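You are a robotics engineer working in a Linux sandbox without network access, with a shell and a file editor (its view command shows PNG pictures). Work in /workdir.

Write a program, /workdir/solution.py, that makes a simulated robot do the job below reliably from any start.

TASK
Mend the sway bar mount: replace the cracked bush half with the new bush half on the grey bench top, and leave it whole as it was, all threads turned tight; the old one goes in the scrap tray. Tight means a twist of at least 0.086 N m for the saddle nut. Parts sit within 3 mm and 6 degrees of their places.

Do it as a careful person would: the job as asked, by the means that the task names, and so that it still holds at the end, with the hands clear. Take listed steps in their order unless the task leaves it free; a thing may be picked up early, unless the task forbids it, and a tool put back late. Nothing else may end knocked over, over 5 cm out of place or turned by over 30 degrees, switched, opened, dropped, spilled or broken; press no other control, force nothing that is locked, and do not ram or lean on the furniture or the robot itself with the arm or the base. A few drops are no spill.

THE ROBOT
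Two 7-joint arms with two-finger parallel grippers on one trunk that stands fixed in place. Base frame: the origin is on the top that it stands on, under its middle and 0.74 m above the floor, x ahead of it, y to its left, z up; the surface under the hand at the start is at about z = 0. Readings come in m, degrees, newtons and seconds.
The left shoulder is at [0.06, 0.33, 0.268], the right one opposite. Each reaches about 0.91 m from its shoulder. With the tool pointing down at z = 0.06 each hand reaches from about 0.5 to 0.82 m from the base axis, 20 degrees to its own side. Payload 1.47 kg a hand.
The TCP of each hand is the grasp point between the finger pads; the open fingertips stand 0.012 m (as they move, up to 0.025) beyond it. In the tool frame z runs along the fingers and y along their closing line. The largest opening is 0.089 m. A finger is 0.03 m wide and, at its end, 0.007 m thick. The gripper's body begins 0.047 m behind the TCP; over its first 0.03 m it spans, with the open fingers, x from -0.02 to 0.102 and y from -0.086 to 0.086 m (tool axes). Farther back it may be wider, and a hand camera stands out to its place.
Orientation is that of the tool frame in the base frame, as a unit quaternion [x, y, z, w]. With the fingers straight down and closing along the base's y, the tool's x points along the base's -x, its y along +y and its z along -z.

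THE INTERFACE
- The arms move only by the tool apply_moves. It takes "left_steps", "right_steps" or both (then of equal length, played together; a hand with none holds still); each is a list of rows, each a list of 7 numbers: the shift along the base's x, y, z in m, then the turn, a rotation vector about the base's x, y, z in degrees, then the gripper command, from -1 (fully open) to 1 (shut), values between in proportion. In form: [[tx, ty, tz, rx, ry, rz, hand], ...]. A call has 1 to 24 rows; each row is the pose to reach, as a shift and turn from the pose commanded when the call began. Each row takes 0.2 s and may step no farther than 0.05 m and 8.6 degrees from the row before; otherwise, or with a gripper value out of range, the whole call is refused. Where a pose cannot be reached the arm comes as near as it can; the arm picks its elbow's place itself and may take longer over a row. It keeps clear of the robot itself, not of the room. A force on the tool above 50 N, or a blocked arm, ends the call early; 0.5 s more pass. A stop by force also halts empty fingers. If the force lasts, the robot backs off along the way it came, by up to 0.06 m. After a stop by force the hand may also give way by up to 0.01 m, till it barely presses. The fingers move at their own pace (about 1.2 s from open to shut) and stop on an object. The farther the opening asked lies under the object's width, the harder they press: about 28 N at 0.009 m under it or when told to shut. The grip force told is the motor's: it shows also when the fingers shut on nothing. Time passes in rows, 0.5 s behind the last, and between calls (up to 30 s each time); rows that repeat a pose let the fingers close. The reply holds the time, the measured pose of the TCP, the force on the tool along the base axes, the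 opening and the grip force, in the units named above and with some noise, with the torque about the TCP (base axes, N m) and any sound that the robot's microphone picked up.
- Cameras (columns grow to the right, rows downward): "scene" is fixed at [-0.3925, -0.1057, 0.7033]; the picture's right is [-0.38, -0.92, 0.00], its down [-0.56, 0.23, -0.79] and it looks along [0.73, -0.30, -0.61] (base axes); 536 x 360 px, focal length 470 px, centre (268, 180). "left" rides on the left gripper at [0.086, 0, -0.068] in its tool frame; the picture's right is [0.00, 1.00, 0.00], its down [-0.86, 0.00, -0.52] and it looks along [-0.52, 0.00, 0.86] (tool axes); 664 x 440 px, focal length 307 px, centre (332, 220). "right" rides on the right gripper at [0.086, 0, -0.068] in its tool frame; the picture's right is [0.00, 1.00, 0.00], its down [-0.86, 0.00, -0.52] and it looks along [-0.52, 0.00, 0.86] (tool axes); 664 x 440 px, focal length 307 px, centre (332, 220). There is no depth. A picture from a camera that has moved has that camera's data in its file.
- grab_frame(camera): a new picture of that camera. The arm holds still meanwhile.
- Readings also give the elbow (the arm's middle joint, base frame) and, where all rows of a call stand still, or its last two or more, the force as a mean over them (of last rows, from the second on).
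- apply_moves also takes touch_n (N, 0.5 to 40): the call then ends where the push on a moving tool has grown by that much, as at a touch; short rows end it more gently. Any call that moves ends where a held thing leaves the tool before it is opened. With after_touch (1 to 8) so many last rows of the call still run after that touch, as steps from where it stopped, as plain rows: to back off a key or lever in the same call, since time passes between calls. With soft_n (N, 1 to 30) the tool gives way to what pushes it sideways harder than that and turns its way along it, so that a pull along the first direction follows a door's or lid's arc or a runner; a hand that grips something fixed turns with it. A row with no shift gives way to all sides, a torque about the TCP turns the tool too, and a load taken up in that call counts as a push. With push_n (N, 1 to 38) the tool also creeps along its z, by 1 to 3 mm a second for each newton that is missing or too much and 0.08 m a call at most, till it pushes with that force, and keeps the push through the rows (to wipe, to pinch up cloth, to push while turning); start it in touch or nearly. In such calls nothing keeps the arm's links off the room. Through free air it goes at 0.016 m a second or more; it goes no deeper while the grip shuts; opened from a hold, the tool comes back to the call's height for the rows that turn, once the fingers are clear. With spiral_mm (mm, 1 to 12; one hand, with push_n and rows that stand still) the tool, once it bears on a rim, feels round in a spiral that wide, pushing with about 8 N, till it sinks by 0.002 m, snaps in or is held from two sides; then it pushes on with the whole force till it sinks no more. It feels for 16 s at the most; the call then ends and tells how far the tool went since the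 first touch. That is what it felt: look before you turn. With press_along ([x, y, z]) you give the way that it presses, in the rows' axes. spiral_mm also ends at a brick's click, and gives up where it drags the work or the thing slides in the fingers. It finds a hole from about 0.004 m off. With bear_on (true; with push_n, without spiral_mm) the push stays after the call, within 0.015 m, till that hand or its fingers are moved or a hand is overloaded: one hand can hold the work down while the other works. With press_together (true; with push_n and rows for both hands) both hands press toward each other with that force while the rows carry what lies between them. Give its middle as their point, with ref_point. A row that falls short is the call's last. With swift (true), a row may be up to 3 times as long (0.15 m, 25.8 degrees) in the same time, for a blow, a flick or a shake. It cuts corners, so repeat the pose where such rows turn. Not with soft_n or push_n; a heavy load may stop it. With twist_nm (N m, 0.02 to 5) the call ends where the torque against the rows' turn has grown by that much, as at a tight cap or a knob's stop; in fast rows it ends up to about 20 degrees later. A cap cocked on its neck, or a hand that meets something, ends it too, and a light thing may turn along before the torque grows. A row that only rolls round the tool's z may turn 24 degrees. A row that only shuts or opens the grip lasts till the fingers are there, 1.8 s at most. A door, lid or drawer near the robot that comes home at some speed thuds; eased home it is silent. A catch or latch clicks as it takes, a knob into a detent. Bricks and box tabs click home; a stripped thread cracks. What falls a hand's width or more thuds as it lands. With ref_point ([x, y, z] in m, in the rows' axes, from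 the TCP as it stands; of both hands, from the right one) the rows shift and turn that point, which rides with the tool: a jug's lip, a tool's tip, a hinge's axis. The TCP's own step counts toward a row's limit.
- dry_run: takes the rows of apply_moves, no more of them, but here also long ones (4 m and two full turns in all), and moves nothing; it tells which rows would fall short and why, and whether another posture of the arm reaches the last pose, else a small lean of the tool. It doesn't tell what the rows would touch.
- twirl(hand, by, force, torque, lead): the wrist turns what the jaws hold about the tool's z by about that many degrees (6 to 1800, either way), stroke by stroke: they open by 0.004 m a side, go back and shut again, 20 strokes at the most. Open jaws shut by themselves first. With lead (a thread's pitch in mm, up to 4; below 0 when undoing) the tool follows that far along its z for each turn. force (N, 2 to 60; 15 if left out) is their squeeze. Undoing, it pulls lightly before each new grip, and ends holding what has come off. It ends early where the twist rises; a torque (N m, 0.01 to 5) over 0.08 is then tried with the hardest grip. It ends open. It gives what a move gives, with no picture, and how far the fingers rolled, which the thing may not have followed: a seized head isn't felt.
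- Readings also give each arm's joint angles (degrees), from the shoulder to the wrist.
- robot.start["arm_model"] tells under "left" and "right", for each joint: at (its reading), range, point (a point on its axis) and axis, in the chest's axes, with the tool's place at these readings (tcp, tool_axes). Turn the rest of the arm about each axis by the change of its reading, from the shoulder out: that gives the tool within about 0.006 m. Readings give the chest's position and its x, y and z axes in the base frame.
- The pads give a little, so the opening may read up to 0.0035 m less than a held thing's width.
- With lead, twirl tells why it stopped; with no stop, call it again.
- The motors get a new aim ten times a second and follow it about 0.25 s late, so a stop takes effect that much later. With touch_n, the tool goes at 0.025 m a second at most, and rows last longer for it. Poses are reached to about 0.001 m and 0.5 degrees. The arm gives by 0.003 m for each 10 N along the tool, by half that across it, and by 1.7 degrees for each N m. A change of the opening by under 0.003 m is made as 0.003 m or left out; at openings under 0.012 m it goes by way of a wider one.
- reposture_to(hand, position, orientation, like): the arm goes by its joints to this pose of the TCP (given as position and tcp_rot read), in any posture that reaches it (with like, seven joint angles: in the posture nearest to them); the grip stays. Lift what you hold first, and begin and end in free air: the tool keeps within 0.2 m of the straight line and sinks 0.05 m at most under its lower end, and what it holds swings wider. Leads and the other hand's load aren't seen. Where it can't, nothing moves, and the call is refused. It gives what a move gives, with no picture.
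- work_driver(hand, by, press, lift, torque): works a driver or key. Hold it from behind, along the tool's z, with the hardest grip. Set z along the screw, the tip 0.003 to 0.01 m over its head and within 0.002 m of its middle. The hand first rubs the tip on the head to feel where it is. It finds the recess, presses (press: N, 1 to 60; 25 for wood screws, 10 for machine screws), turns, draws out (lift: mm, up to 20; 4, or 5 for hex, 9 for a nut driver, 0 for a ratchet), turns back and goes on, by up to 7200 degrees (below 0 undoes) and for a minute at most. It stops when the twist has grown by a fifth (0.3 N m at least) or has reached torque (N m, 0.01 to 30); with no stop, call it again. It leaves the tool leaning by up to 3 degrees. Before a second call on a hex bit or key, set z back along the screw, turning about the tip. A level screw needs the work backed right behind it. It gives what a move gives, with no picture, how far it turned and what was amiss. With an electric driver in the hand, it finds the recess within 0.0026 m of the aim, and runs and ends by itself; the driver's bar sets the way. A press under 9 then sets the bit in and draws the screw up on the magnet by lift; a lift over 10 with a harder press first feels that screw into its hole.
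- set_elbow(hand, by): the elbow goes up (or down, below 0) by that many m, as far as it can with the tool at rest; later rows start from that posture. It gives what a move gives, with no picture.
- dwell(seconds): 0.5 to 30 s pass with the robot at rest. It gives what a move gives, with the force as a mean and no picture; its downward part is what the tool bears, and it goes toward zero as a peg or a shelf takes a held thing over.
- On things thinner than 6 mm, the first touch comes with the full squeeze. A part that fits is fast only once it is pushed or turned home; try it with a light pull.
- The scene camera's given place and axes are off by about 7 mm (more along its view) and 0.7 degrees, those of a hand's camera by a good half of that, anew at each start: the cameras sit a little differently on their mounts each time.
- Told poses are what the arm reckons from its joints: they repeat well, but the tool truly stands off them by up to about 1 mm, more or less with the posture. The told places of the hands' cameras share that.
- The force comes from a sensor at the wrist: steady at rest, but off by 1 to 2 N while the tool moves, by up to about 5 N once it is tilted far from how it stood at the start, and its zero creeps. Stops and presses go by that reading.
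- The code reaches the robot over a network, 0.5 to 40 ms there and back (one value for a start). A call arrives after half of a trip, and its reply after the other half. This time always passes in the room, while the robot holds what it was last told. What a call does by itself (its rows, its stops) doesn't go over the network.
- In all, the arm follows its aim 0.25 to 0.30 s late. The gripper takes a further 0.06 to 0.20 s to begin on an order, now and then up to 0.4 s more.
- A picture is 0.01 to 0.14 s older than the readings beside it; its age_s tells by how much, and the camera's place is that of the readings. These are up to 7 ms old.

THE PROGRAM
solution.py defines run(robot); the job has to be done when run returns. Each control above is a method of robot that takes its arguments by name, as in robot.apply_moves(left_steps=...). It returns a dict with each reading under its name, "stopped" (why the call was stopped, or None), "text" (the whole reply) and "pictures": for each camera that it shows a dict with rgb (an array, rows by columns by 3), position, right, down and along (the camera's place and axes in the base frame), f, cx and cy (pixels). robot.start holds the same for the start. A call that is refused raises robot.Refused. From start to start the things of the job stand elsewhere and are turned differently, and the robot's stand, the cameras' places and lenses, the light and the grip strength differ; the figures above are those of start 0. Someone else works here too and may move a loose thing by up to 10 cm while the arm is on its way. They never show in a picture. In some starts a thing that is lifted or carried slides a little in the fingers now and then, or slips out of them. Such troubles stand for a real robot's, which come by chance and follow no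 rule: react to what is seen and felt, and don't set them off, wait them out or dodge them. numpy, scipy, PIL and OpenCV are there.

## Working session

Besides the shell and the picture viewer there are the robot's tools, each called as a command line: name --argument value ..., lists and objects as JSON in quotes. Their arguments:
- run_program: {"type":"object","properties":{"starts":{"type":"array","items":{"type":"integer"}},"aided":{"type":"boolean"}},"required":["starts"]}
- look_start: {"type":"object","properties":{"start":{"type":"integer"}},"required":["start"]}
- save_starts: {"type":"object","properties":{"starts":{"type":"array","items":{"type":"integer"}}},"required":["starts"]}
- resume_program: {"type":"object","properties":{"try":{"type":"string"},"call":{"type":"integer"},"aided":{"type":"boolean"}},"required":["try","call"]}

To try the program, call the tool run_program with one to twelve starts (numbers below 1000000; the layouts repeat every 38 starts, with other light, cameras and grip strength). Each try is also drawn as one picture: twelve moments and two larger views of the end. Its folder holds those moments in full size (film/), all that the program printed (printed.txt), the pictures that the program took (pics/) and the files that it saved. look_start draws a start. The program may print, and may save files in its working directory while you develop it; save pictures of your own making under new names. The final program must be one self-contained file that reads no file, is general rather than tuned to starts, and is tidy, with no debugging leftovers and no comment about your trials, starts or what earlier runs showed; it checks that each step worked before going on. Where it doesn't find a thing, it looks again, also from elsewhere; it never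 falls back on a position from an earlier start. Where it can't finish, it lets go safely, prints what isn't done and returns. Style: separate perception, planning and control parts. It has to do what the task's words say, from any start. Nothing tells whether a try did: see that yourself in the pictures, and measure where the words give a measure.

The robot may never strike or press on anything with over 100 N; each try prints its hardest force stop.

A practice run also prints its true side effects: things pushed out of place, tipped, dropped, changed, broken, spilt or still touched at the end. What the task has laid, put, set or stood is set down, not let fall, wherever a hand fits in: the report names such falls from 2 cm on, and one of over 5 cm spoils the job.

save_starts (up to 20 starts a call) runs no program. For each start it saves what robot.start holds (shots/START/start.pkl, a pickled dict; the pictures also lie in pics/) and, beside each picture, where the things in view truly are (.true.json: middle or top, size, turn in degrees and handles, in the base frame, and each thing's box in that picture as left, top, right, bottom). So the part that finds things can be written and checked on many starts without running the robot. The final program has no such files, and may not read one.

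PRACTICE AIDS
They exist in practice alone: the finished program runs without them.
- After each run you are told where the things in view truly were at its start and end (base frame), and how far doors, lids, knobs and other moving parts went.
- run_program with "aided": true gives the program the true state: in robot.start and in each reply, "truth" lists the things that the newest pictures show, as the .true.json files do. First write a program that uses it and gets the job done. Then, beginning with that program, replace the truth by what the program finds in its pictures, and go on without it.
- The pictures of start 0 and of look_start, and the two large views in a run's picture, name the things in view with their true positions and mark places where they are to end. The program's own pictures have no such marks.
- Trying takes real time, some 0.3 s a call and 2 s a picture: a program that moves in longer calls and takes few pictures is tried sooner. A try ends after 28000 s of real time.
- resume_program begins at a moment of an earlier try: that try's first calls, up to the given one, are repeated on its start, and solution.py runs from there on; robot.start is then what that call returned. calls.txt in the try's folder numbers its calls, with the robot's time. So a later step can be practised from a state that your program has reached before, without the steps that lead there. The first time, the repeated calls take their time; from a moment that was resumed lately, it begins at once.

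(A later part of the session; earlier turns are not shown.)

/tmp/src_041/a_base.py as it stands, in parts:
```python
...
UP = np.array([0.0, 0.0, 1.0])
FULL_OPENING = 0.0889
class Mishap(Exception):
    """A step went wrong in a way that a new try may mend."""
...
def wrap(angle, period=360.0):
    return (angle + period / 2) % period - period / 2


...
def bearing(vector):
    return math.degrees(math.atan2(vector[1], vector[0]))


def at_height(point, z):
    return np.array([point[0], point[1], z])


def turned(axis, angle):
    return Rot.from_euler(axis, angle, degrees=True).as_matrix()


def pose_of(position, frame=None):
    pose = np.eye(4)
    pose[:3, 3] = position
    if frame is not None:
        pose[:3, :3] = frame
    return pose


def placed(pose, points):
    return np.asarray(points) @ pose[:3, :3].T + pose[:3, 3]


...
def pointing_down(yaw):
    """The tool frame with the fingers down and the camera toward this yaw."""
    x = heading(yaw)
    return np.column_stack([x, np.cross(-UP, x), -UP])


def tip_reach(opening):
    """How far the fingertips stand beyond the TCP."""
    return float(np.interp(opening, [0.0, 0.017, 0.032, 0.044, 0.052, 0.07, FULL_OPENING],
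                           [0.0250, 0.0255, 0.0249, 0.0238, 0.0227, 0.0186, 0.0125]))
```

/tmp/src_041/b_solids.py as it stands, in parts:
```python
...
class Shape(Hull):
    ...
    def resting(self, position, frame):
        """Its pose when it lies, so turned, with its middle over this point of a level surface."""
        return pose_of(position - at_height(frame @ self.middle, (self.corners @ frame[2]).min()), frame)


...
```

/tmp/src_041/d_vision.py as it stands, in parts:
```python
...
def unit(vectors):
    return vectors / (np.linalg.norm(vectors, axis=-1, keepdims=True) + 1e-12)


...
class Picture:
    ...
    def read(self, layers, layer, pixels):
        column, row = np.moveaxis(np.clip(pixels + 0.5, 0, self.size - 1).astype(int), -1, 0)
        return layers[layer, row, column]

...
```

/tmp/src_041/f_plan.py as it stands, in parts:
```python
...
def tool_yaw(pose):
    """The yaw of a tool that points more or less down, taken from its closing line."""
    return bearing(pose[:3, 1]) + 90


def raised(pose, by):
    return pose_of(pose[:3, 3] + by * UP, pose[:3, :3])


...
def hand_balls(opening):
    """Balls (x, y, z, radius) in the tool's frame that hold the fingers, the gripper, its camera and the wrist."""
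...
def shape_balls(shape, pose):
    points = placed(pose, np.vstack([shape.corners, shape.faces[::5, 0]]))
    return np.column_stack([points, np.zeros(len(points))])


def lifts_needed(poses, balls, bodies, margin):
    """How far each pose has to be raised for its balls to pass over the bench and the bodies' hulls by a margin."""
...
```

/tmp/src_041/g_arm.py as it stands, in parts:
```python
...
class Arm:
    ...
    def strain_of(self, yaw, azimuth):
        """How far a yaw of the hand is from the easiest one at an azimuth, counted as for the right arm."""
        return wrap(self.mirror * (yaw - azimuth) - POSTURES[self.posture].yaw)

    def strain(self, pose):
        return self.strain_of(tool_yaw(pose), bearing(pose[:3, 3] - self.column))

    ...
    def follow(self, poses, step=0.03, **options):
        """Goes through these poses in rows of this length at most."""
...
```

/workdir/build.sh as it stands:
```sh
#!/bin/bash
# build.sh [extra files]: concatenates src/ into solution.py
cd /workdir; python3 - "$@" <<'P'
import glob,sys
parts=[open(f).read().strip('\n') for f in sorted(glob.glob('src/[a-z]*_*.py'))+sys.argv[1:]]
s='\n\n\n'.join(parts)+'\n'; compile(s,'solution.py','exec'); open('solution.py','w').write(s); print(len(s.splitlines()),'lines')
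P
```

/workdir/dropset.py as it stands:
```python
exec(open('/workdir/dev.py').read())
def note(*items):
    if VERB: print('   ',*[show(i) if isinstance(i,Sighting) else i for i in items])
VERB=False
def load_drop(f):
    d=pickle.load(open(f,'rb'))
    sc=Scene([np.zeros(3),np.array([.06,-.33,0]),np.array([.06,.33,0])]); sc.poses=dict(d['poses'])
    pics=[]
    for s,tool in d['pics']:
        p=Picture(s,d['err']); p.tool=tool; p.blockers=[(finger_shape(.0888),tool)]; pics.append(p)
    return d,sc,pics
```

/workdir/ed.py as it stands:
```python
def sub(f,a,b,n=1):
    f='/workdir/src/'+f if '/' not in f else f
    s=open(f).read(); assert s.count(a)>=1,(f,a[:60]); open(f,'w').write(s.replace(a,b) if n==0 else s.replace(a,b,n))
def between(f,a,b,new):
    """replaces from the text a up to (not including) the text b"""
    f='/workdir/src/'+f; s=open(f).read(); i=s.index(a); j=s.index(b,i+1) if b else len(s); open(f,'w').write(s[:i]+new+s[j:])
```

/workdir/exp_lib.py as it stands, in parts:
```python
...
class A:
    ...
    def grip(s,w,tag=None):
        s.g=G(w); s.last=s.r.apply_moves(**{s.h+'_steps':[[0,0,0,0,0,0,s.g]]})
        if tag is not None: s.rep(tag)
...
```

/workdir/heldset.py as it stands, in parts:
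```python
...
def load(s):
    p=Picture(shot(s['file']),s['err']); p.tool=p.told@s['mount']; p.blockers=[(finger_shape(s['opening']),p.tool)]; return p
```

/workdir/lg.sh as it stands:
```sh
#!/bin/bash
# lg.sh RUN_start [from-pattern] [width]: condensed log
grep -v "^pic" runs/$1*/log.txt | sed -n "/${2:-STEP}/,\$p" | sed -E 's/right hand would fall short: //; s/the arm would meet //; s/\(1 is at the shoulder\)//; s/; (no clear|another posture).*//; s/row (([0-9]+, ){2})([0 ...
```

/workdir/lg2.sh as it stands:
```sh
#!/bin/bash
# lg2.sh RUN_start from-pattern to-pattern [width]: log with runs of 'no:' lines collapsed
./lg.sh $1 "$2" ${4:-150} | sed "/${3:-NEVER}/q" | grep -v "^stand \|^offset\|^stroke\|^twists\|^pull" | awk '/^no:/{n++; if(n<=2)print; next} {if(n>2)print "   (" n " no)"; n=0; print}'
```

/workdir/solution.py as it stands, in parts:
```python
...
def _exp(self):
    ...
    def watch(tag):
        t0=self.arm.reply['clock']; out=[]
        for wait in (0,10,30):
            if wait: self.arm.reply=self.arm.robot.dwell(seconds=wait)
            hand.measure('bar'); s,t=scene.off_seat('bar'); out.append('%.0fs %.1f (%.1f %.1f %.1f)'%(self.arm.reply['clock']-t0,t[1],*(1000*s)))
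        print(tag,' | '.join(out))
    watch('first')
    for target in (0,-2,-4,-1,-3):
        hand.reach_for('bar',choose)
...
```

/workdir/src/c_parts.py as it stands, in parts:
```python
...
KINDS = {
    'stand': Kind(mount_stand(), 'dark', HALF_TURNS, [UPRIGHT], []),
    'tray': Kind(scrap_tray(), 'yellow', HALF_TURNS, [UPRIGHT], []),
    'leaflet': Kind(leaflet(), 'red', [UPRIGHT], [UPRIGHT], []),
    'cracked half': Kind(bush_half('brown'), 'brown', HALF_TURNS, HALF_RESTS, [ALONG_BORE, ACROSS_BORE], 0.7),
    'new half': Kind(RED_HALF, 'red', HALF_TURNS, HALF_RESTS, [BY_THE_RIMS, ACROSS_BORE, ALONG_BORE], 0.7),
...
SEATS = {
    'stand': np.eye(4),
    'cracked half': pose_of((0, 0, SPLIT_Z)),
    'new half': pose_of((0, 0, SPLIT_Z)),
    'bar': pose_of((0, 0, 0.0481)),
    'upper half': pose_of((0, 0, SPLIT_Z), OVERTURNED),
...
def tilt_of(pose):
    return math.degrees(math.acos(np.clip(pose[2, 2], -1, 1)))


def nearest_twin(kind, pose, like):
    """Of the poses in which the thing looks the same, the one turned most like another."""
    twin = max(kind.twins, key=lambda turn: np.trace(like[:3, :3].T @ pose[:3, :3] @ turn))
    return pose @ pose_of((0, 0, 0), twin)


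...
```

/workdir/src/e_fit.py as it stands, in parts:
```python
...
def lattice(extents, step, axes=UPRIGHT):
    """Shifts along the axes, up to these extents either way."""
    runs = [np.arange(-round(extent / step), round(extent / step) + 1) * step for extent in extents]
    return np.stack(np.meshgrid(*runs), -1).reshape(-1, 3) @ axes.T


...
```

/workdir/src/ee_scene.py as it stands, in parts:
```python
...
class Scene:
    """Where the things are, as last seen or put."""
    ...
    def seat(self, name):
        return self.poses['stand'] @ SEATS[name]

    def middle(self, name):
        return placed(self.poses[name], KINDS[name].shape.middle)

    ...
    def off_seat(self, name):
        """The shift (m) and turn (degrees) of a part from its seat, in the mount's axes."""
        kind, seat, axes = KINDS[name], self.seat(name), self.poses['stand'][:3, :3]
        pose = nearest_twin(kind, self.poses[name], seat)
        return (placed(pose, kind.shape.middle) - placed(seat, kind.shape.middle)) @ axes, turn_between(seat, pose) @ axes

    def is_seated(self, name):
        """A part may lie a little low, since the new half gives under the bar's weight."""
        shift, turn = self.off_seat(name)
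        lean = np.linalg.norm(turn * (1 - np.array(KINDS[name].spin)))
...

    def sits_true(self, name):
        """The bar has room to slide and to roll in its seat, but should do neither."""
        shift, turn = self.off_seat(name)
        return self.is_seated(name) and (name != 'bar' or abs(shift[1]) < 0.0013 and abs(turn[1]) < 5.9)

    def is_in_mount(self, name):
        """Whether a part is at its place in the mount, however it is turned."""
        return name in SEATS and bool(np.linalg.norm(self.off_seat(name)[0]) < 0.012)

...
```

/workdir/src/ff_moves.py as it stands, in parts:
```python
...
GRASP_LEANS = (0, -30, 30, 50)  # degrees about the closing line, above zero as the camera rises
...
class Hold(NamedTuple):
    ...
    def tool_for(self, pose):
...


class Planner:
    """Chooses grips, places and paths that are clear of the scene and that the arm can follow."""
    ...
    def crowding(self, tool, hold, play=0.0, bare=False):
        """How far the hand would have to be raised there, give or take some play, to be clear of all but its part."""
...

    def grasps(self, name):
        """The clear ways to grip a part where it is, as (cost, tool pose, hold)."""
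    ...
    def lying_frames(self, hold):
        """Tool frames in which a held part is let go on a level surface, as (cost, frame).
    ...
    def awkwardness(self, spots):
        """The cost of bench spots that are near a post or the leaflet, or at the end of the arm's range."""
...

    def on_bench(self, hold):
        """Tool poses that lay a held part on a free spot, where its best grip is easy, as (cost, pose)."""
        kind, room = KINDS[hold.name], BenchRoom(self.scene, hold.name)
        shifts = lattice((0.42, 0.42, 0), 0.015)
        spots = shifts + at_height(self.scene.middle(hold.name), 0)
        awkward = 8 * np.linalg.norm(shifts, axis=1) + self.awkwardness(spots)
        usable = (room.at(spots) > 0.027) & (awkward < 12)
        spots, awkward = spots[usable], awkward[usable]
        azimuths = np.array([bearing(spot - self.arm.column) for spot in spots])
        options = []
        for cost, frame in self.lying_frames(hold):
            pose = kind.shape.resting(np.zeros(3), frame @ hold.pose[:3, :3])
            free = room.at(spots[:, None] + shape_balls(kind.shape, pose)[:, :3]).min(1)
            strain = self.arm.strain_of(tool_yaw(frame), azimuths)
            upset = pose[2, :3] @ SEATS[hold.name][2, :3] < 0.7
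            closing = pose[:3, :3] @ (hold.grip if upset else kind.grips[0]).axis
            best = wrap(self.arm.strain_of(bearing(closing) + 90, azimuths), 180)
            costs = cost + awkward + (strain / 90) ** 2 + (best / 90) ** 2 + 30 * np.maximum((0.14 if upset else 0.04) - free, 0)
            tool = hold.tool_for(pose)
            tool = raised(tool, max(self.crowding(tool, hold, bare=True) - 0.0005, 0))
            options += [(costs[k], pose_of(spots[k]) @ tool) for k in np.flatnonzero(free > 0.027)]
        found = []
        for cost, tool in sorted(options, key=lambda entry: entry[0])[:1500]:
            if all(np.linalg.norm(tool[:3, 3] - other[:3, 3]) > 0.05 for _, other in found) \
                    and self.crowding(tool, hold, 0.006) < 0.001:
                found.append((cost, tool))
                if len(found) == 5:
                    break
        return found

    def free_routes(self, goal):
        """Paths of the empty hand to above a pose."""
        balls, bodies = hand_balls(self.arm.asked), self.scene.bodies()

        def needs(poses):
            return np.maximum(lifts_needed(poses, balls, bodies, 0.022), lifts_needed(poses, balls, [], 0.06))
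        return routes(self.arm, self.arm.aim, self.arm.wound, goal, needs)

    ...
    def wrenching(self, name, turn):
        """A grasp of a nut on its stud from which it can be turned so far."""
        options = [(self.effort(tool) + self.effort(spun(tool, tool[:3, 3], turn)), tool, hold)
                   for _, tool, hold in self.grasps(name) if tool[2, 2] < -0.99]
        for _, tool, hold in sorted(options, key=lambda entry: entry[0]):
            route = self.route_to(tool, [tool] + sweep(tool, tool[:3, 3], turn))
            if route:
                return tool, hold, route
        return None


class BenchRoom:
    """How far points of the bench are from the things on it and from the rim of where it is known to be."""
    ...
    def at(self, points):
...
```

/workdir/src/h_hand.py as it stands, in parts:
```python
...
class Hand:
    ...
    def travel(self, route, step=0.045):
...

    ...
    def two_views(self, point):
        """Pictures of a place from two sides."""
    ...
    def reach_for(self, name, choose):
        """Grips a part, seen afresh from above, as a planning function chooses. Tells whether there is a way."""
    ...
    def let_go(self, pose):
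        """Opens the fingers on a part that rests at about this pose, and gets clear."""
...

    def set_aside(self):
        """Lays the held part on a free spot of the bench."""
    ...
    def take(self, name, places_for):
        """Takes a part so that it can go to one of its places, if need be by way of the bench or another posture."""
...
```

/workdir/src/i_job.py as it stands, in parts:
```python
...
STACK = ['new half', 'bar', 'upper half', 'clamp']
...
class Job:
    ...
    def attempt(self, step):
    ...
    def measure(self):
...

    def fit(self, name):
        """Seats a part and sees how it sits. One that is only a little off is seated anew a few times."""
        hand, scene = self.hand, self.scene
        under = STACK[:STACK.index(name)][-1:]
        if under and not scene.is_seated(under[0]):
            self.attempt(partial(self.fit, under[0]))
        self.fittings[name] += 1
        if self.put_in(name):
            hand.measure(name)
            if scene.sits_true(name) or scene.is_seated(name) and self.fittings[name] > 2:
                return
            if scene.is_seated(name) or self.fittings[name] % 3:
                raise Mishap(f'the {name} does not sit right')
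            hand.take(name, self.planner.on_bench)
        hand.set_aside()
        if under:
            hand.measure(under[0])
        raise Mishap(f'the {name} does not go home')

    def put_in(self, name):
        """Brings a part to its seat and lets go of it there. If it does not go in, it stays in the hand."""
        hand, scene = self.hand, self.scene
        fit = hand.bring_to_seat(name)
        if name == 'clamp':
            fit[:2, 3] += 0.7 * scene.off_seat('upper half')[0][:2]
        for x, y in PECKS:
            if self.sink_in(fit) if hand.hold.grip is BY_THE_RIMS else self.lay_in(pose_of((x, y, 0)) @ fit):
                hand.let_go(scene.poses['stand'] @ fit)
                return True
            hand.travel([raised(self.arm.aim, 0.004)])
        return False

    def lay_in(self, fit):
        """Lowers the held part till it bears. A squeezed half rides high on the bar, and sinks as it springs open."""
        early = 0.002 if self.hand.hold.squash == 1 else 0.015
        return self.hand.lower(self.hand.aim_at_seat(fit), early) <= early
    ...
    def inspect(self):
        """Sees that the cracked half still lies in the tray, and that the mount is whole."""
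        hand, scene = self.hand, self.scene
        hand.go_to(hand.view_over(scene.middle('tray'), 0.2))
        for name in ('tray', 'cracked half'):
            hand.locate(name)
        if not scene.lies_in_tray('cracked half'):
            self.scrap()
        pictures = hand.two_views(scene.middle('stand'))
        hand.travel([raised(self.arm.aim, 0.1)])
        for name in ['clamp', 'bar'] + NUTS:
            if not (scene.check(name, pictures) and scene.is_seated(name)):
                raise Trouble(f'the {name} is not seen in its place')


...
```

```bash
cd /workdir && cat > stateset.py <<'P'
exec(open('/workdir/dropset.py').read())
class FakeArm(Arm):
    def __init__(s,posture,aim=None):
        s.mirror=1; s.column=np.array([.06,-.33,0]); s.posture=posture; s.asked=FULL_OPENING
        s.aim=pose_of([.3,-.33,.2],pointing_down(-50)) if aim is None else aim
    wound=0.0
    def can_follow(s,p): return True
def load_state(run,k,posture=None):
    st=pickle.load(open(f'/workdir/runs/{run}/state{k}.pkl','rb'))
    sc=Scene([np.zeros(3),np.array([.06,-.33,0]),np.array([.06,.33,0])]); sc.poses=dict(st['poses']); sc.camera_error=st['err']
    return sc,Planner(FakeArm(posture or st['posture'],st['aim']),sc)
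P
cat > /tmp/t2.py <<'P'
exec(open('/workdir/stateset.py').read())
sc,pl=load_state('042_start20',12,'plain'); n='clamp'
print({k:sc.middle(k).round(3).tolist() for k in sc.poses}); print(sc.poses[n].round(2))
for c,tool,hold in pl.grasps(n):
    fr=pl.lying_frames(hold); pb=pl.on_bench(hold)
    print(round(c,1),hold.grip.width,tool[:3,3].round(3),'lean',round(math.degrees(math.atan2(tool[2,0],-tool[2,2]))),'strain',round(pl.arm.strain(tool)),'frames',fr and round(fr[0][0],1),'bench',[round(float(c),1) for c,_ in pb], pb and round(tilt_of(pb[0][1]@hold.pose)))
P
python3 /tmp/t2.py
```

```text
{'stand': [0.171, -0.029, 0.031], 'cracked half': [0.256, -0.278, 0.018], 'bar': [0.171, -0.029, 0.047], 'upper half': [0.171, -0.029, 0.061], 'clamp': [0.318, -0.08, 0.016], 'first nut': [0.26, 0.036, 0.006], 'second nut': [0.259, -0.109, 0.006], 'leaflet': [0.49, -0.114, 0.136], 'tray': [0.254, -0.293, 0.015], 'new half': [0.17, -0.029, 0.034]}
[[ 0.5  -0.    0.86  0.3 ]
 [-0.86 -0.    0.5  -0.09]
 [ 0.   -1.   -0.    0.02]
 [ 0.    0.    0.    1.  ]]
2.0 0.0692 [ 0.325 -0.076  0.028] lean 0 strain -13 frames 6.0 bench [9.8, 10.8, 10.9, 11.1, 11.6] 90
2.7 0.0692 [ 0.32  -0.079  0.026] lean 30 strain -14 frames 6.3 bench [10.1, 11.0, 11.1, 11.2, 11.7] 90
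3.7 0.0048 [ 0.331 -0.073  0.034] lean 0 strain 77 frames 6.0 bench [9.9, 10.2, 10.3, 11.0, 11.2] 90
4.3 0.0048 [ 0.331 -0.073  0.034] lean 0 strain -103 frames 6.0 bench [9.8, 10.3, 10.5, 10.5, 11.1] 90
4.4 0.0048 [ 0.326 -0.065  0.032] lean -30 strain 75 frames 6.3 bench [10.4, 10.6, 11.7, 11.7, 12.0] 90
5.0 0.0048 [ 0.326 -0.065  0.032] lean 30 strain -105 frames 6.3 bench [10.0, 10.5, 10.5, 10.8, 11.0] 90
5.4 0.0692 [ 0.325 -0.076  0.028] lean 0 strain 167 frames 6.0 bench [9.8, 10.3, 10.8, 11.6, 11.7] 90
6.4 0.0692 [ 0.32  -0.079  0.029] lean -30 strain 166 frames 6.3 bench [11.8, 12.0, 12.1, 12.2, 12.4] 90
```

```bash
cd /workdir && python3 - <<'P'
from ed import *
between('ff_moves.py','    def on_bench(self','    def free_routes','''    def next_grasp(self, name, pose):
        """Roughly the hand's pose for the next grip of a lying part, and the turn after which that is as good again.

        A part on its side has to be taken from where its top points to, or it cannot be set upright.
        """
        kind = KINDS[name]
        top, middle = pose[:3, :3] @ SEATS[name][2, :3], placed(pose, kind.shape.middle)
        if abs(top[2]) < 0.7:
            frame = pointing_down(bearing(-top)) @ turned('y', max(GRASP_LEANS))
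            return pose_of(middle + 0.012 * UP - 0.025 * frame[:, 2], frame), 360
        return pose_of(middle + 0.04 * UP, pointing_down(bearing(pose[:3, :3] @ kind.grips[0].axis) + 90)), 180

    def on_bench(self, hold):
        """Tool poses that lay a held part on a free spot, where its next grip is easy, as (cost, pose)."""
        kind, room = KINDS[hold.name], BenchRoom(self.scene, hold.name)
        shifts = lattice((0.42, 0.42, 0), 0.015)
        spots = shifts + at_height(self.scene.middle(hold.name), 0)
        awkward = 8 * np.linalg.norm(shifts, axis=1) + self.awkwardness(spots)
        usable = (room.at(spots) > 0.027) & (awkward < 12)
        spots, awkward = spots[usable], awkward[usable]
        azimuths = np.array([bearing(spot - self.arm.column) for spot in spots])
        options = []
        for cost, frame in self.lying_frames(hold):
            pose = kind.shape.resting(np.zeros(3), frame @ hold.pose[:3, :3])
            free = room.at(spots[:, None] + shape_balls(kind.shape, pose)[:, :3]).min(1)
            upset = pose[2, :3] @ SEATS[hold.name][2, :3] < 0.7
            grasp, period = self.next_grasp(hold.name, pose)
            strains = self.arm.strain_of(tool_yaw(frame), azimuths), wrap(self.arm.strain_of(tool_yaw(grasp), azimuths), period)
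            costs = cost + awkward + (np.hypot(*strains) / 90) ** 2 + 30 * np.maximum((0.1 if upset else 0.04) - free, 0)
            if upset:
                costs += self.awkwardness(spots + at_height(placed(grasp, (0, 0, -0.15)), 0))
            tool = hold.tool_for(pose)
            tool = raised(tool, max(self.crowding(tool, hold, bare=True) - 0.0005, 0))
            options += [(costs[k], spots[k], tool, grasp if upset else None) for k in np.flatnonzero(free > 0.027)]
        found = []
        for cost, spot, tool, grasp in sorted(options, key=lambda entry: entry[0])[:1500]:
            tool = pose_of(spot) @ tool
            if all(np.linalg.norm(tool[:3, 3] - other[:3, 3]) > 0.05 for _, other in found) \\
                    and self.crowding(tool, hold, 0.006) < 0.001:
                found.append((cost + 5 * (grasp is not None and self.crowding(pose_of(spot) @ grasp, hold) > 0), tool))
                if len(found) == 5:
                    break
        return sorted(found, key=lambda entry: entry[0])

''')
between('ee_scene.py','    def sits_true(self','    def is_in_mount','''    def bar_lies_true(self):
        """The bar has room to slide and to roll in its seat, but should do neither."""
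        shift, turn = self.off_seat('bar')
        return bool(abs(shift[1]) < 0.0012 and abs(turn[1]) < 4)

''')
between('i_job.py','    def fit(self, name):','    def put_in','''    def fit(self, name):
        """Seats a part and sees how it sits."""
        hand, scene = self.hand, self.scene
        under = STACK[:STACK.index(name)][-1:]
        if under and not scene.is_seated(under[0]):
            self.attempt(partial(self.fit, under[0]))
        self.fittings[name] += 1
        if self.put_in(name):
            hand.measure(name)
            if name == 'bar' and scene.is_in_mount(name):
                self.true_up_bar()
            if scene.is_seated(name):
                return
            if self.fittings[name] % 3:
                raise Mishap(f'the {name} does not sit right')
            hand.take(name, self.planner.on_bench)
        hand.set_aside()
        if under:
            hand.measure(under[0])
        raise Mishap(f'the {name} does not go home')

    def true_up_bar(self):
        """Slides and rolls the bar where it lies, till it is square in its seat."""
        hand, scene = self.hand, self.scene
        for _ in range(3):
            lies_low = scene.off_seat('bar')[0][2] < 0.001
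            if scene.bar_lies_true() or not lies_low or not hand.reach_for('bar', lambda: self.planner.wrenching('bar', 0)):
                return
            goal = nearest_twin(KINDS['bar'], scene.seat('bar'), scene.poses['bar'])
            goal[2, 3] = scene.poses['bar'][2, 3]
            self.arm.follow([hand.hold.tool_for(goal)] * 3, 0.001, touch_n=10)
            hand.let_go(goal)
            hand.measure('bar')

''')
between('i_job.py','''        pictures = hand.two_views(scene.middle('stand'))''','''        hand.travel([raised(self.arm.aim, 0.1)])''','''        hand.measure('bar')
        self.true_up_bar()
        pictures = hand.two_views(scene.middle('stand'))
''')
sub('ff_moves.py','"""A grasp of a nut on its stud from which it can be turned so far."""','"""An upright grasp of a part in the mount from which it can be turned so far."""')
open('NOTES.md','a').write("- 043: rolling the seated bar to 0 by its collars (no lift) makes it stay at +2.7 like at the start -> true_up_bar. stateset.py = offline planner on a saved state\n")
P
./build.sh devnote.py; time python3 /tmp/t2.py; cat >> /tmp/t2.py <<'P'
_,tool,hold=pl.grasps(n)[0]
for c,t in pl.on_bench(hold):
    sc.poses[n]=t@hold.pose
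    print(round(c,1),sc.middle(n).round(3),round(bearing(sc.poses[n][:,2])),[(round(c2,1),round(pl.lying_frames(h)[0][0],1),round(pl.arm.strain(t2))) for c2,t2,h in pl.grasps(n) if pl.lying_frames(h)[0][0]<5])
P
python3 /tmp/t2.py | tail -5
```

```text
2181 lines
{'stand': [0.171, -0.029, 0.031], 'cracked half': [0.256, -0.278, 0.018], 'bar': [0.171, -0.029, 0.047], 'upper half': [0.171, -0.029, 0.061], 'clamp': [0.318, -0.08, 0.016], 'first nut': [0.26, 0.036, 0.006], 'second nut': [0.259, -0.109, 0.006], 'leaflet': [0.49, -0.114, 0.136], 'tray': [0.254, -0.293, 0.015], 'new half': [0.17, -0.029, 0.034]}
[[ 0.5  -0.    0.86  0.3 ]
 [-0.86 -0.    0.5  -0.09]
 [ 0.   -1.   -0.    0.02]
 [ 0.    0.    0.    1.  ]]
2.0 0.0692 [ 0.325 -0.076  0.028] lean 0 strain -13 frames 6.0 bench [11.1, 11.3, 11.7, 12.2, 16.2] 90
2.7 0.0692 [ 0.32  -0.079  0.026] lean 30 strain -14 frames 6.3 bench [11.6, 12.5, 12.5, 13.3, 13.3] 90
3.7 0.0048 [ 0.331 -0.073  0.034] lean 0 strain 77 frames 6.0 bench [11.2, 11.2, 11.7, 15.6, 16.2] 90
4.3 0.0048 [ 0.331 -0.073  0.034] lean 0 strain -103 frames 6.0 bench [10.8, 11.1, 14.1, 14.7, 15.2] 90
4.4 0.0048 [ 0.326 -0.065  0.032] lean -30 strain 75 frames 6.3 bench [11.2, 11.5, 12.0, 12.0, 16.1] 90
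5.0 0.0048 [ 0.326 -0.065  0.032] lean 30 strain -105 frames 6.3 bench [10.2, 11.1, 11.4, 14.4, 15.0] 90
5.4 0.0692 [ 0.325 -0.076  0.028] lean 0 strain 167 frames 6.0 bench [10.9, 13.9, 14.8, 15.4, 15.6] 90
6.4 0.0692 [ 0.32  -0.079  0.029] lean -30 strain 166 frames 6.3 bench [11.1, 11.4, 11.5, 15.7, 16.5] 90
11.1 [0.318 0.01  0.016] 150 []
11.3 [ 0.273 -0.17   0.016] 90 [(np.float64(6.4), np.float64(1.0), -129)]
11.7 [ 0.318 -0.11   0.016] -170 []
12.2 [ 0.288 -0.455  0.016] -90 [(3.1, np.float64(1.2), -59), (np.float64(5.0), np.float64(1.0), 122)]
16.2 [ 0.318 -0.065  0.016] 150 []
real	0m2.872s
user	0m2.595s
sys	0m0.471s
```

```bash
cd /workdir && cat >> /tmp/t2.py <<'P'
    kind=KINDS[n]; pose=sc.poses[n]; grip=kind.grips[2]
    closing, centre = pose[:3, :3] @ grip.axis, placed(pose, kind.shape.middle + grip.rise * Z)
    down = unit(closing * closing[2] - UP)
    for side, lean in itertools.product((closing, -closing), (-30,50)):
        frame = np.column_stack([np.cross(side, down), side, down]) @ turned('y', lean)
        if frame[:,2]@pose[:3,2]>0: continue
        tool = pose_of(centre + frame @ (0, 0, grip.depth - tip_reach(grip.width)), frame)
        balls = np.vstack([hand_balls(width) for width in (.084, grip.width)])
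        print('    ',lean,{k:round(1000*lifts_needed([tool],balls,[(p,sc.poses[k]) for p in KINDS[k].shape.pieces],.0005).max()) for k in ('stand','first nut','second nut','leaflet','tray','bar')}, (tool-pl.next_grasp(n,pose)[0])[:3,3].round(3))
P
python3 /tmp/t2.py | tail -15
```

```text
11.1 [0.318 0.01  0.016] 150 []
     -30 {'stand': 30, 'first nut': -2, 'second nut': -2, 'leaflet': -2, 'tray': -2, 'bar': 7} [ 0.004 -0.003 -0.018]
     50 {'stand': 18, 'first nut': 0, 'second nut': 0, 'leaflet': 0, 'tray': 0, 'bar': 21} [ 0.002 -0.001 -0.02 ]
11.3 [ 0.273 -0.17   0.016] 90 [(np.float64(6.4), np.float64(1.0), -129)]
     -30 {'stand': -2, 'first nut': -2, 'second nut': -2, 'leaflet': -2, 'tray': -2, 'bar': 43} [ 0.    -0.005 -0.018]
     50 {'stand': 7, 'first nut': 0, 'second nut': 0, 'leaflet': 0, 'tray': 0, 'bar': 14} [ 0.    -0.002 -0.02 ]
11.7 [ 0.318 -0.11   0.016] -170 []
     -30 {'stand': 45, 'first nut': -2, 'second nut': -2, 'leaflet': -2, 'tray': -2, 'bar': -2} [ 0.005  0.001 -0.018]
     50 {'stand': 18, 'first nut': 0, 'second nut': 0, 'leaflet': 0, 'tray': 0, 'bar': 12} [ 0.002  0.    -0.02 ]
12.2 [ 0.288 -0.455  0.016] -90 [(3.1, np.float64(1.2), -59), (np.float64(5.0), np.float64(1.0), 122)]
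     -30 {'stand': -2, 'first nut': -2, 'second nut': -2, 'leaflet': -2, 'tray': -2, 'bar': -2} [ 0.     0.005 -0.018]
     50 {'stand': 0, 'first nut': 0, 'second nut': 0, 'leaflet': 0, 'tray': 0, 'bar': 0} [ 0.     0.002 -0.02 ]
16.2 [ 0.318 -0.065  0.016] 150 []
     -30 {'stand': 3, 'first nut': -2, 'second nut': -2, 'leaflet': -2, 'tray': -2, 'bar': 52} [ 0.004 -0.003 -0.018]
     50 {'stand': 3, 'first nut': 0, 'second nut': 0, 'leaflet': 0, 'tray': 0, 'bar': 27} [ 0.002 -0.001 -0.02 ]
```

```bash
cd /workdir && python3 - <<'P'
from ed import *
sub('ff_moves.py',"pose_of(middle + 0.012 * UP - 0.025 * frame[:, 2], frame), 360","pose_of(middle - 0.018 * frame[:, 2], frame), 360")
between('ff_moves.py','''            tool = hold.tool_for(pose)
            tool = raised(tool, max(self.crowding''','    def free_routes','''            tools = [hold.tool_for(pose)] + [grasp] * bool(upset)
            tools = [raised(tool, max(self.crowding(tool, hold, bare=True) - 0.0005, 0)) for tool in tools]
            options += [(costs[k], pose_of(spots[k]), tools) for k in np.flatnonzero(free > 0.027)]
        found = []
        for cost, spot, tools in sorted(options, key=lambda entry: entry[0])[:1500]:
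            if all(np.linalg.norm((spot @ tools[0] - other)[:3, 3]) > 0.05 for _, other in found) \\
                    and all(self.crowding(spot @ tool, hold, 0.006) < 0.001 for tool in tools):
                found.append((cost, spot @ tools[0]))
                if len(found) == 5:
                    break
        return found

''')
P
./build.sh devnote.py; time python3 /tmp/t2.py | grep -v "^   " | cut -c1-170
```

```text
2180 lines
{'stand': [0.171, -0.029, 0.031], 'cracked half': [0.256, -0.278, 0.018], 'bar': [0.171, -0.029, 0.047], 'upper half': [0.171, -0.029, 0.061], 'clamp': [0.318, -0.08, 0.0
[[ 0.5  -0.    0.86  0.3 ]
 [-0.86 -0.    0.5  -0.09]
 [ 0.   -1.   -0.    0.02]
 [ 0.    0.    0.    1.  ]]
2.0 0.0692 [ 0.325 -0.076  0.028] lean 0 strain -13 frames 6.0 bench [12.2, 12.2, 12.2, 12.7, 13.0] 90
2.7 0.0692 [ 0.32  -0.079  0.026] lean 30 strain -14 frames 6.3 bench [12.5, 12.5, 13.3, 13.3, 13.4] 90
3.7 0.0048 [ 0.331 -0.073  0.034] lean 0 strain 77 frames 6.0 bench [11.2, 11.4, 11.7, 11.7, 11.8] 90
4.3 0.0048 [ 0.331 -0.073  0.034] lean 0 strain -103 frames 6.0 bench [10.8, 11.1, 11.2, 12.1, 12.8] 90
4.4 0.0048 [ 0.326 -0.065  0.032] lean -30 strain 75 frames 6.3 bench [11.2, 11.5, 12.0, 12.0, 12.2] 90
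5.0 0.0048 [ 0.326 -0.065  0.032] lean 30 strain -105 frames 6.3 bench [11.1, 11.3, 11.4, 12.3, 12.5] 90
5.4 0.0692 [ 0.325 -0.076  0.028] lean 0 strain 167 frames 6.0 bench [10.7, 11.0, 11.2, 11.6, 11.8] 90
6.4 0.0692 [ 0.32  -0.079  0.029] lean -30 strain 166 frames 6.3 bench [11.0, 11.3, 11.5, 12.0, 13.3] 90
12.2 [ 0.393 -0.44   0.016] -70 [(3.0, np.float64(1.2), -50), (np.float64(5.3), np.float64(1.0), 130)]
12.2 [ 0.288 -0.455  0.016] -90 [(3.1, np.float64(1.2), -59), (np.float64(5.0), np.float64(1.0), 122)]
12.2 [ 0.348 -0.455  0.016] -90 [(3.2, np.float64(1.2), -64), (np.float64(4.8), np.float64(1.0), 116)]
12.7 [0.318 0.07  0.016] 170 [(np.float64(4.0), np.float64(1.0), -69)]
13.0 [ 0.318 -0.41   0.016] -70 [(3.0, np.float64(1.2), -51), (np.float64(5.2), np.float64(1.0), 130)]
real	0m6.607s
user	0m6.258s
sys	0m0.546s
```

```bash
cd /workdir && python3 resume.py 042_start20 12
```

```text
2195 lines
042_start20 call 396
```

resume_program --try "042_start20" --call 396

```text
start 20: the program ran to its end; ended at 990 s after 202 calls; force stops 0; side effects: none; picture: runs/044_start20/film.png
truly, at the start (base frame, m): bush half middle [0.018, -0.182, 0.014], turned -31.0 degrees; bar stub middle [0.17, -0.03, 0.048], turned -90.0 degrees; bush half middle [0.17, -0.03, 0.063], turned -90.0 degrees; saddle clamp middle [0.17, -0.03, 0.066], turned -90.0 degrees; saddle nut middle [0.17, 0.036, 0.061], turned -90.0 degrees; saddle nut middle [0.17, -0.096, 0.061], turned -90.0 degrees; tray top [0.256, -0.291, 0.004], turned -95.0 degrees; leaflet middle [0.492, -0.118, 0.133], turned -95.0 degrees; scrap tray middle [0.256, -0.291, 0.015], turned -95.0 degrees
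truly, at the end (base frame, m): bush half middle [0.171, -0.03, 0.034], turned 90.0 degrees; bar stub middle [0.17, -0.03, 0.047], turned -90.0 degrees; bush half middle [0.17, -0.03, 0.061], turned 90.0 degrees; saddle clamp middle [0.17, -0.03, 0.066], turned -90.0 degrees; saddle nut middle [0.17, 0.036, 0.061], turned -59.0 degrees; saddle nut middle [0.17, -0.096, 0.061], turned -122.0 degrees; cracked bush half middle [0.257, -0.278, 0.018], turned -161.0 degrees; tray top [0.256, -0.291, 0.004], turned -96.0 degrees; scrap tray middle [0.256, -0.291, 0.015], turned -96.0 degrees; leaflet middle [0.492, -0.118, 0.133], turned -95.0 degrees
The mount is mended.
```

```bash
cd /workdir && ./lg2.sh 044_start20 "STEP fit the clamp" NEVER | head -60; python3 ed.py; ./build.sh devnote.py
```

```text
STEP fit the clamp 595.8 12
posture plain plain [-30.6, -29.5, 0.5, 119.4, 0.2, 90.0, -0.1]
clamp [ 0.3036 -0.0884  0.0159] y-59.6 t90.1 e0.85 c0.99 n273 s0.90
grip clamp 0.0691 28.3 [-0.1, -0.3, 0.9] -13.4442 [-0.9, -0.6, -0.6]
held clamp [ 0.3722 -0.4236  0.0261] y-160.0 t90.4 e0.79 c0.95 n155 s0.84 0.0691 [-0.8, 0.0, -0.0, -4.6, -5.5, 5.3]
down touch [-0.0603, -0.2338, 0.0216] [-0.5, 0.4, 0.3]
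clamp [ 0.3728 -0.4245  0.016 ] y-159.9 t90.1 e0.87 c0.99 n275 s0.91
clamp [ 0.3729 -0.4243  0.0163] y-159.8 t90.1 e0.79 c0.99 n308 s0.86
grip clamp 0.0691 27.0 [-0.17, -0.55, 0.37] -48.9307 [-0.0564, 0.2056, -0.0265]
held clamp [ 0.3781 -0.4386  0.0208] y-139.7 t5.4 e0.82 c1.00 n150 s0.88 0.0691 [-0.2, 0.1, -0.1, -4.7, -2.9, 0.4]
down touch [0.2753, -0.0904, 0.3388] [0.8, 0.7, -1.3]
found clamp [ 3.779e-01 -4.384e-01 -1.000e-04] y40.2 t0.0 e0.88 c0.99 n511 s0.92
clamp [ 0.3773 -0.4389  0.    ] y-139.8 t0.0 e0.85 c1.00 n309 s0.90
grip clamp 0.0691 27.8 [0.1, -0.1, 0.7] -30.8716 [-0.1648, -0.0088, 0.2354]
held clamp [ 0.1715 -0.0293  0.0855] y-90.1 t0.9 e0.84 c0.94 n278 s0.88 0.0691 [0.5, 0.0, -0.3, -4.3, 13.2, -1.2]
down touch [-0.5, -0.5, 0.9] [0.0, -0.2, -1.5]
measured clamp [ 0.1703 -0.0307  0.0493] y-90.2 t0.1 e0.87 c0.99 n464 s0.91 [-0.3849, -0.0872, 0.1892] [0.3358, 0.0108, -0.1759]
STEP tighten the first nut 704.7 13
first nut [ 0.254   0.0371 -0.    ] y-39.4 t0.0 e0.09 c0.09 n132 s0.09
found first nut [ 0.2148  0.0538 -0.    ] y23.0 t0.0 e0.77 c0.77 n258 s0.77
first nut [0.2145 0.0548 0.    ] y-35.6 t0.0 e0.73 c0.73 n125 s0.73
grip first nut 0.017 28.1 [0.4, -1.0, 1.4] -73.2504 [0.6, 0.4, 0.4]
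held first nut [0.2588 0.0545 0.0103] y20.2 t0.1 e0.70 c0.70 n71 s0.70 0.017 [-1.2, 0.1, 0.0, 0.7, 3.4, -0.5]
down touch [0.2, 0.2, 0.7] [0.5, -0.4, 0.2]
first nut [ 0.261   0.0569 -0.    ] y18.7 t0.0 e0.76 c0.76 n126 s0.76
first nut [ 0.2608  0.0564 -0.    ] y18.2 t0.0 e0.76 c0.76 n126 s0.76
grip first nut 0.0167 27.7 [0.21, 0.03, 0.32] -14.3708 [-0.0987, 0.394, -0.0275]
held first nut [0.1704 0.0347 0.0804] y90.0 t0.3 e0.62 c0.62 n71 s0.62 0.0167 [-0.8, -0.1, -0.0, -0.3, 0.6, -1.8]
down touch [-0.3, -0.1, 7.8] [0.2, -0.6, 0.4]
first nut [0.17   0.0351 0.0534] y-118.8 t0.2 e0.73 c0.73 n126 s0.73
STEP tighten the second nut 843.3 14
second nut [ 0.2592 -0.109  -0.    ] y-81.4 t0.0 e0.76 c0.76 n126 s0.76
grip second nut 0.0167 27.7 [0.29, -0.02, -0.01] 20.6605 [-0.362, -0.0827, -0.5174]
held second nut [ 0.1706 -0.0987  0.0817] y-29.9 t0.1 e0.69 c0.69 n69 s0.69 0.0167 [-1.5, 0.0, -0.0, -0.2, 0.6, 3.9]
down touch [0.2, -0.7, 7.7] [0.4, -0.3, 0.1]
second nut [ 0.1696 -0.0965  0.0534] y-62.6 t0.2 e0.74 c0.74 n127 s0.74
STEP check the mount 958.2 15
tray [ 0.2545 -0.2931 -0.    ] y84.7 t0.0 e0.65 c0.74 n150 s0.68
cracked half [ 0.2565 -0.2777  0.0327] y-160.4 t0.0 e0.80 c1.00 n182 s0.87
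measured bar [ 0.17   -0.0305  0.0468] y-89.9 t6.2 e0.81 c0.99 n348 s0.87 [-0.3, 0.0, -1.3] [-0.1, 6.3, 0.0]
bar [ 0.1699 -0.0309  0.0467] y-89.9 t6.3 e0.84 c1.00 n150 s0.89
grip bar 0.0611 28.1 [-0.1, -0.7, 1.8] 20.2991 [-0.1, 0.6, 1.1]
measured bar [ 0.1697 -0.0308  0.0467] y-90.0 t3.1 e0.80 c0.99 n357 s0.86 [0.1, -0.3, -1.5] [0.0, 3.1, 0.0]
clamp [ 0.1702 -0.0303  0.0495] y-90.2 t0.2 e0.88 c0.97 n391 s0.91
bar [ 0.1698 -0.0308  0.0469] y-89.9 t3.3 e0.77 c0.99 n358 s0.84
first nut [0.1698 0.0353 0.0545] y-119.7 t0.1 e0.77 c0.77 n225 s0.77
second nut [ 0.17   -0.0964  0.0539] y-122.8 t0.1 e0.65 c0.65 n244 s0.65
2180 lines
```

run_program --starts '[2,6,7,8,9,11]'

```text
start 2: the program ran to its end; ended at 869 s after 474 calls; force stops 0; side effects: none; picture: runs/045_start2/film.png
truly, at the start (base frame, m): bush half middle [0.241, -0.507, 0.014], turned -102.0 degrees; bar stub middle [0.212, -0.255, 0.048], turned -45.0 degrees; bush half middle [0.212, -0.255, 0.063], turned -45.0 degrees; saddle clamp middle [0.212, -0.255, 0.066], turned -45.0 degrees; saddle nut middle [0.165, -0.208, 0.061], turned -45.0 degrees; saddle nut middle [0.259, -0.301, 0.061], turned -45.0 degrees; cracked bush half middle [0.212, -0.255, 0.034], turned -45.0 degrees; tray top [0.4, -0.399, 0.004], turned 12.0 degrees; leaflet middle [0.311, -0.036, 0.133], turned -43.0 degrees; scrap tray middle [0.4, -0.399, 0.015], turned 12.0 degrees
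truly, at the end (base frame, m): bush half middle [0.212, -0.254, 0.034], turned 135.0 degrees; bar stub middle [0.212, -0.254, 0.047], turned -45.0 degrees; bush half middle [0.212, -0.254, 0.061], turned -45.0 degrees; saddle clamp middle [0.212, -0.254, 0.066], turned -45.0 degrees; saddle nut middle [0.165, -0.208, 0.061], turned 106.0 degrees; saddle nut middle [0.259, -0.301, 0.061], turned -81.0 degrees; cracked bush half middle [0.397, -0.401, 0.018], turned -80.0 degrees; tray top [0.4, -0.399, 0.004], turned 12.0 degrees; leaflet middle [0.311, -0.036, 0.133], turned -43.0 degrees; scrap tray middle [0.4, -0.399, 0.015], turned 12.0 degrees
MISHAP the new half has slid in the fingers
The mount is mended.

start 6: the program ran to its end; ended at 949 s after 555 calls; force stops 0; side effects: none; picture: runs/045_start6/film.png
truly, at the start (base frame, m): bush half middle [0.292, -0.52, 0.014], turned 142.0 degrees; bar stub middle [0.212, -0.255, 0.048], turned -45.0 degrees; bush half middle [0.212, -0.255, 0.063], turned -45.0 degrees; saddle clamp middle [0.212, -0.255, 0.066], turned -45.0 degrees; saddle nut middle [0.165, -0.208, 0.061], turned -45.0 degrees; saddle nut middle [0.259, -0.301, 0.061], turned -45.0 degrees; cracked bush half middle [0.212, -0.255, 0.034], turned -45.0 degrees; tray top [0.54, -0.318, 0.004], turned -18.0 degrees; leaflet middle [0.372, -0.015, 0.133], turned -54.0 degrees; scrap tray middle [0.54, -0.318, 0.015], turned -18.0 degrees
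truly, at the end (base frame, m): bush half middle [0.213, -0.254, 0.034], turned -45.0 degrees; bar stub middle [0.213, -0.254, 0.047], turned -44.0 degrees; bush half middle [0.213, -0.255, 0.062], turned -45.0 degrees; saddle clamp middle [0.213, -0.255, 0.066], turned -45.0 degrees; saddle nut middle [0.165, -0.208, 0.061], turned 30.0 degrees; saddle nut middle [0.259, -0.301, 0.061], turned -59.0 degrees; cracked bush half middle [0.542, -0.316, 0.018], turned -60.0 degrees; tray top [0.54, -0.318, 0.004], turned -18.0 degrees; leaflet middle [0.372, -0.015, 0.133], turned -54.0 degrees; scrap tray middle [0.54, -0.318, 0.015], turned -18.0 degrees
MISHAP the bar does not sit right
MISHAP the bar does not sit right
The mount is mended.

start 7: the program ran to its end; ended at 847 s after 482 calls; force stops 0; side effects: none; picture: runs/045_start7/film.png
truly, at the start (base frame, m): bush half middle [0.331, -0.486, 0.014], turned -79.0 degrees; bar stub middle [0.212, -0.255, 0.048], turned -45.0 degrees; bush half middle [0.212, -0.255, 0.063], turned -45.0 degrees; saddle clamp middle [0.212, -0.255, 0.066], turned -45.0 degrees; saddle nut middle [0.165, -0.208, 0.061], turned -45.0 degrees; saddle nut middle [0.259, -0.301, 0.061], turned -45.0 degrees; cracked bush half middle [0.212, -0.255, 0.034], turned -45.0 degrees; tray top [0.466, -0.355, 0.004], turned -70.0 degrees; leaflet middle [0.322, -0.002, 0.133], turned -48.0 degrees; scrap tray middle [0.466, -0.355, 0.015], turned -70.0 degrees
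truly, at the end (base frame, m): bush half middle [0.212, -0.255, 0.034], turned 135.0 degrees; bar stub middle [0.212, -0.255, 0.047], turned -45.0 degrees; bush half middle [0.213, -0.255, 0.061], turned -45.0 degrees; saddle clamp middle [0.212, -0.255, 0.066], turned -45.0 degrees; saddle nut middle [0.165, -0.208, 0.061], turned 102.0 degrees; saddle nut middle [0.259, -0.301, 0.061], turned -77.0 degrees; cracked bush half middle [0.466, -0.352, 0.018], turned -59.0 degrees; tray top [0.466, -0.355, 0.004], turned -70.0 degrees; leaflet middle [0.322, -0.002, 0.133], turned -48.0 degrees; scrap tray middle [0.466, -0.355, 0.015], turned -70.0 degrees
MISHAP a move ended as blocked
MISHAP the tray has moved
The mount is mended.

start 8: the program ran to its end; ended at 84 s after 36 calls; force stops 0; side effects: none; picture: runs/045_start8/film.png
truly, at the start (base frame, m): bush half middle [0.195, -0.456, 0.014], turned -97.0 degrees; bar stub middle [0.212, -0.255, 0.048], turned -45.0 degrees; bush half middle [0.212, -0.255, 0.063], turned -45.0 degrees; saddle clamp middle [0.212, -0.255, 0.066], turned -45.0 degrees; saddle nut middle [0.165, -0.208, 0.061], turned -45.0 degrees; saddle nut middle [0.259, -0.301, 0.061], turned -45.0 degrees; tray top [0.407, -0.351, 0.004], turned 136.0 degrees; leaflet middle [0.51, -0.108, 0.133], turned -45.0 degrees; scrap tray middle [0.407, -0.351, 0.015], turned 136.0 degrees
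truly, at the end (base frame, m): bush half middle [0.195, -0.456, 0.014], turned -97.0 degrees; bar stub middle [0.212, -0.255, 0.048], turned -45.0 degrees; bush half middle [0.212, -0.255, 0.063], turned -45.0 degrees; saddle clamp middle [0.212, -0.255, 0.066], turned -45.0 degrees; saddle nut middle [0.165, -0.208, 0.061], turned -45.0 degrees; saddle nut middle [0.259, -0.301, 0.061], turned -45.0 degrees; cracked bush half middle [0.212, -0.255, 0.034], turned -45.0 degrees; tray top [0.407, -0.351, 0.004], turned 136.0 degrees; leaflet middle [0.51, -0.108, 0.133], turned -45.0 degrees
Stopped: the mount is nowhere to be seen. Not done: find the things; make room; measure the mount; take the first nut off; take the second nut off; take the clamp off; take the upper half off; take the bar off; lay the cracked half in the tray; fit the new half; fit the bar; fit the upper half; fit the clamp; tighten the first nut; tighten the second nut; check the mount.

start 9: the program ran to its end; ended at 842 s after 464 calls; force stops 0; side effects: none; picture: runs/045_start9/film.png
truly, at the start (base frame, m): bush half middle [0.32, -0.27, 0.014], turned -44.0 degrees; bar stub middle [0.212, -0.255, 0.048], turned -45.0 degrees; bush half middle [0.212, -0.255, 0.063], turned -45.0 degrees; saddle clamp middle [0.212, -0.255, 0.066], turned -45.0 degrees; saddle nut middle [0.165, -0.208, 0.061], turned -45.0 degrees; saddle nut middle [0.259, -0.301, 0.061], turned -45.0 degrees; cracked bush half middle [0.212, -0.255, 0.034], turned -45.0 degrees; tray top [0.307, -0.51, 0.004], turned 30.0 degrees; leaflet middle [0.412, -0.035, 0.133], turned -49.0 degrees; scrap tray middle [0.307, -0.51, 0.015], turned 30.0 degrees
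truly, at the end (base frame, m): bush half middle [0.213, -0.254, 0.034], turned 135.0 degrees; bar stub middle [0.213, -0.254, 0.048], turned -45.0 degrees; bush half middle [0.213, -0.255, 0.062], turned -45.0 degrees; saddle clamp middle [0.213, -0.255, 0.066], turned -45.0 degrees; saddle nut middle [0.165, -0.208, 0.061], turned 44.0 degrees; saddle nut middle [0.259, -0.301, 0.061], turned -18.0 degrees; cracked bush half middle [0.316, -0.51, 0.018], turned -99.0 degrees; tray top [0.307, -0.51, 0.004], turned 30.0 degrees; leaflet middle [0.412, -0.035, 0.133], turned -49.0 degrees; scrap tray middle [0.307, -0.51, 0.015], turned 30.0 degrees
MISHAP the bar does not sit right
The mount is mended.

start 11: the program ran to its end; ended at 805 s after 460 calls; force stops 0; side effects: none; picture: runs/045_start11/film.png
truly, at the start (base frame, m): bush half middle [0.263, -0.445, 0.014], turned 1.0 degrees; bar stub middle [0.212, -0.255, 0.048], turned -45.0 degrees; bush half middle [0.212, -0.255, 0.063], turned -45.0 degrees; saddle clamp middle [0.212, -0.255, 0.066], turned -45.0 degrees; saddle nut middle [0.259, -0.301, 0.061], turned -45.0 degrees; cracked bush half middle [0.212, -0.255, 0.034], turned -45.0 degrees; tray top [0.406, -0.392, 0.004], turned -52.0 degrees; scrap tray middle [0.406, -0.392, 0.015], turned -52.0 degrees; leaflet middle [0.357, 0.012, 0.133], turned -39.0 degrees
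truly, at the end (base frame, m): bush half middle [0.212, -0.255, 0.034], turned 135.0 degrees; bar stub middle [0.212, -0.254, 0.047], turned -45.0 degrees; bush half middle [0.212, -0.255, 0.061], turned -45.0 degrees; saddle clamp middle [0.213, -0.254, 0.066], turned -45.0 degrees; saddle nut middle [0.165, -0.208, 0.061], turned 44.0 degrees; saddle nut middle [0.259, -0.301, 0.061], turned -81.0 degrees; cracked bush half middle [0.403, -0.389, 0.018], turned -60.0 degrees; tray top [0.406, -0.392, 0.004], turned -52.0 degrees; scrap tray middle [0.406, -0.392, 0.015], turned -52.0 degrees; leaflet middle [0.357, 0.012, 0.133], turned -39.0 degrees
The mount is mended.
```

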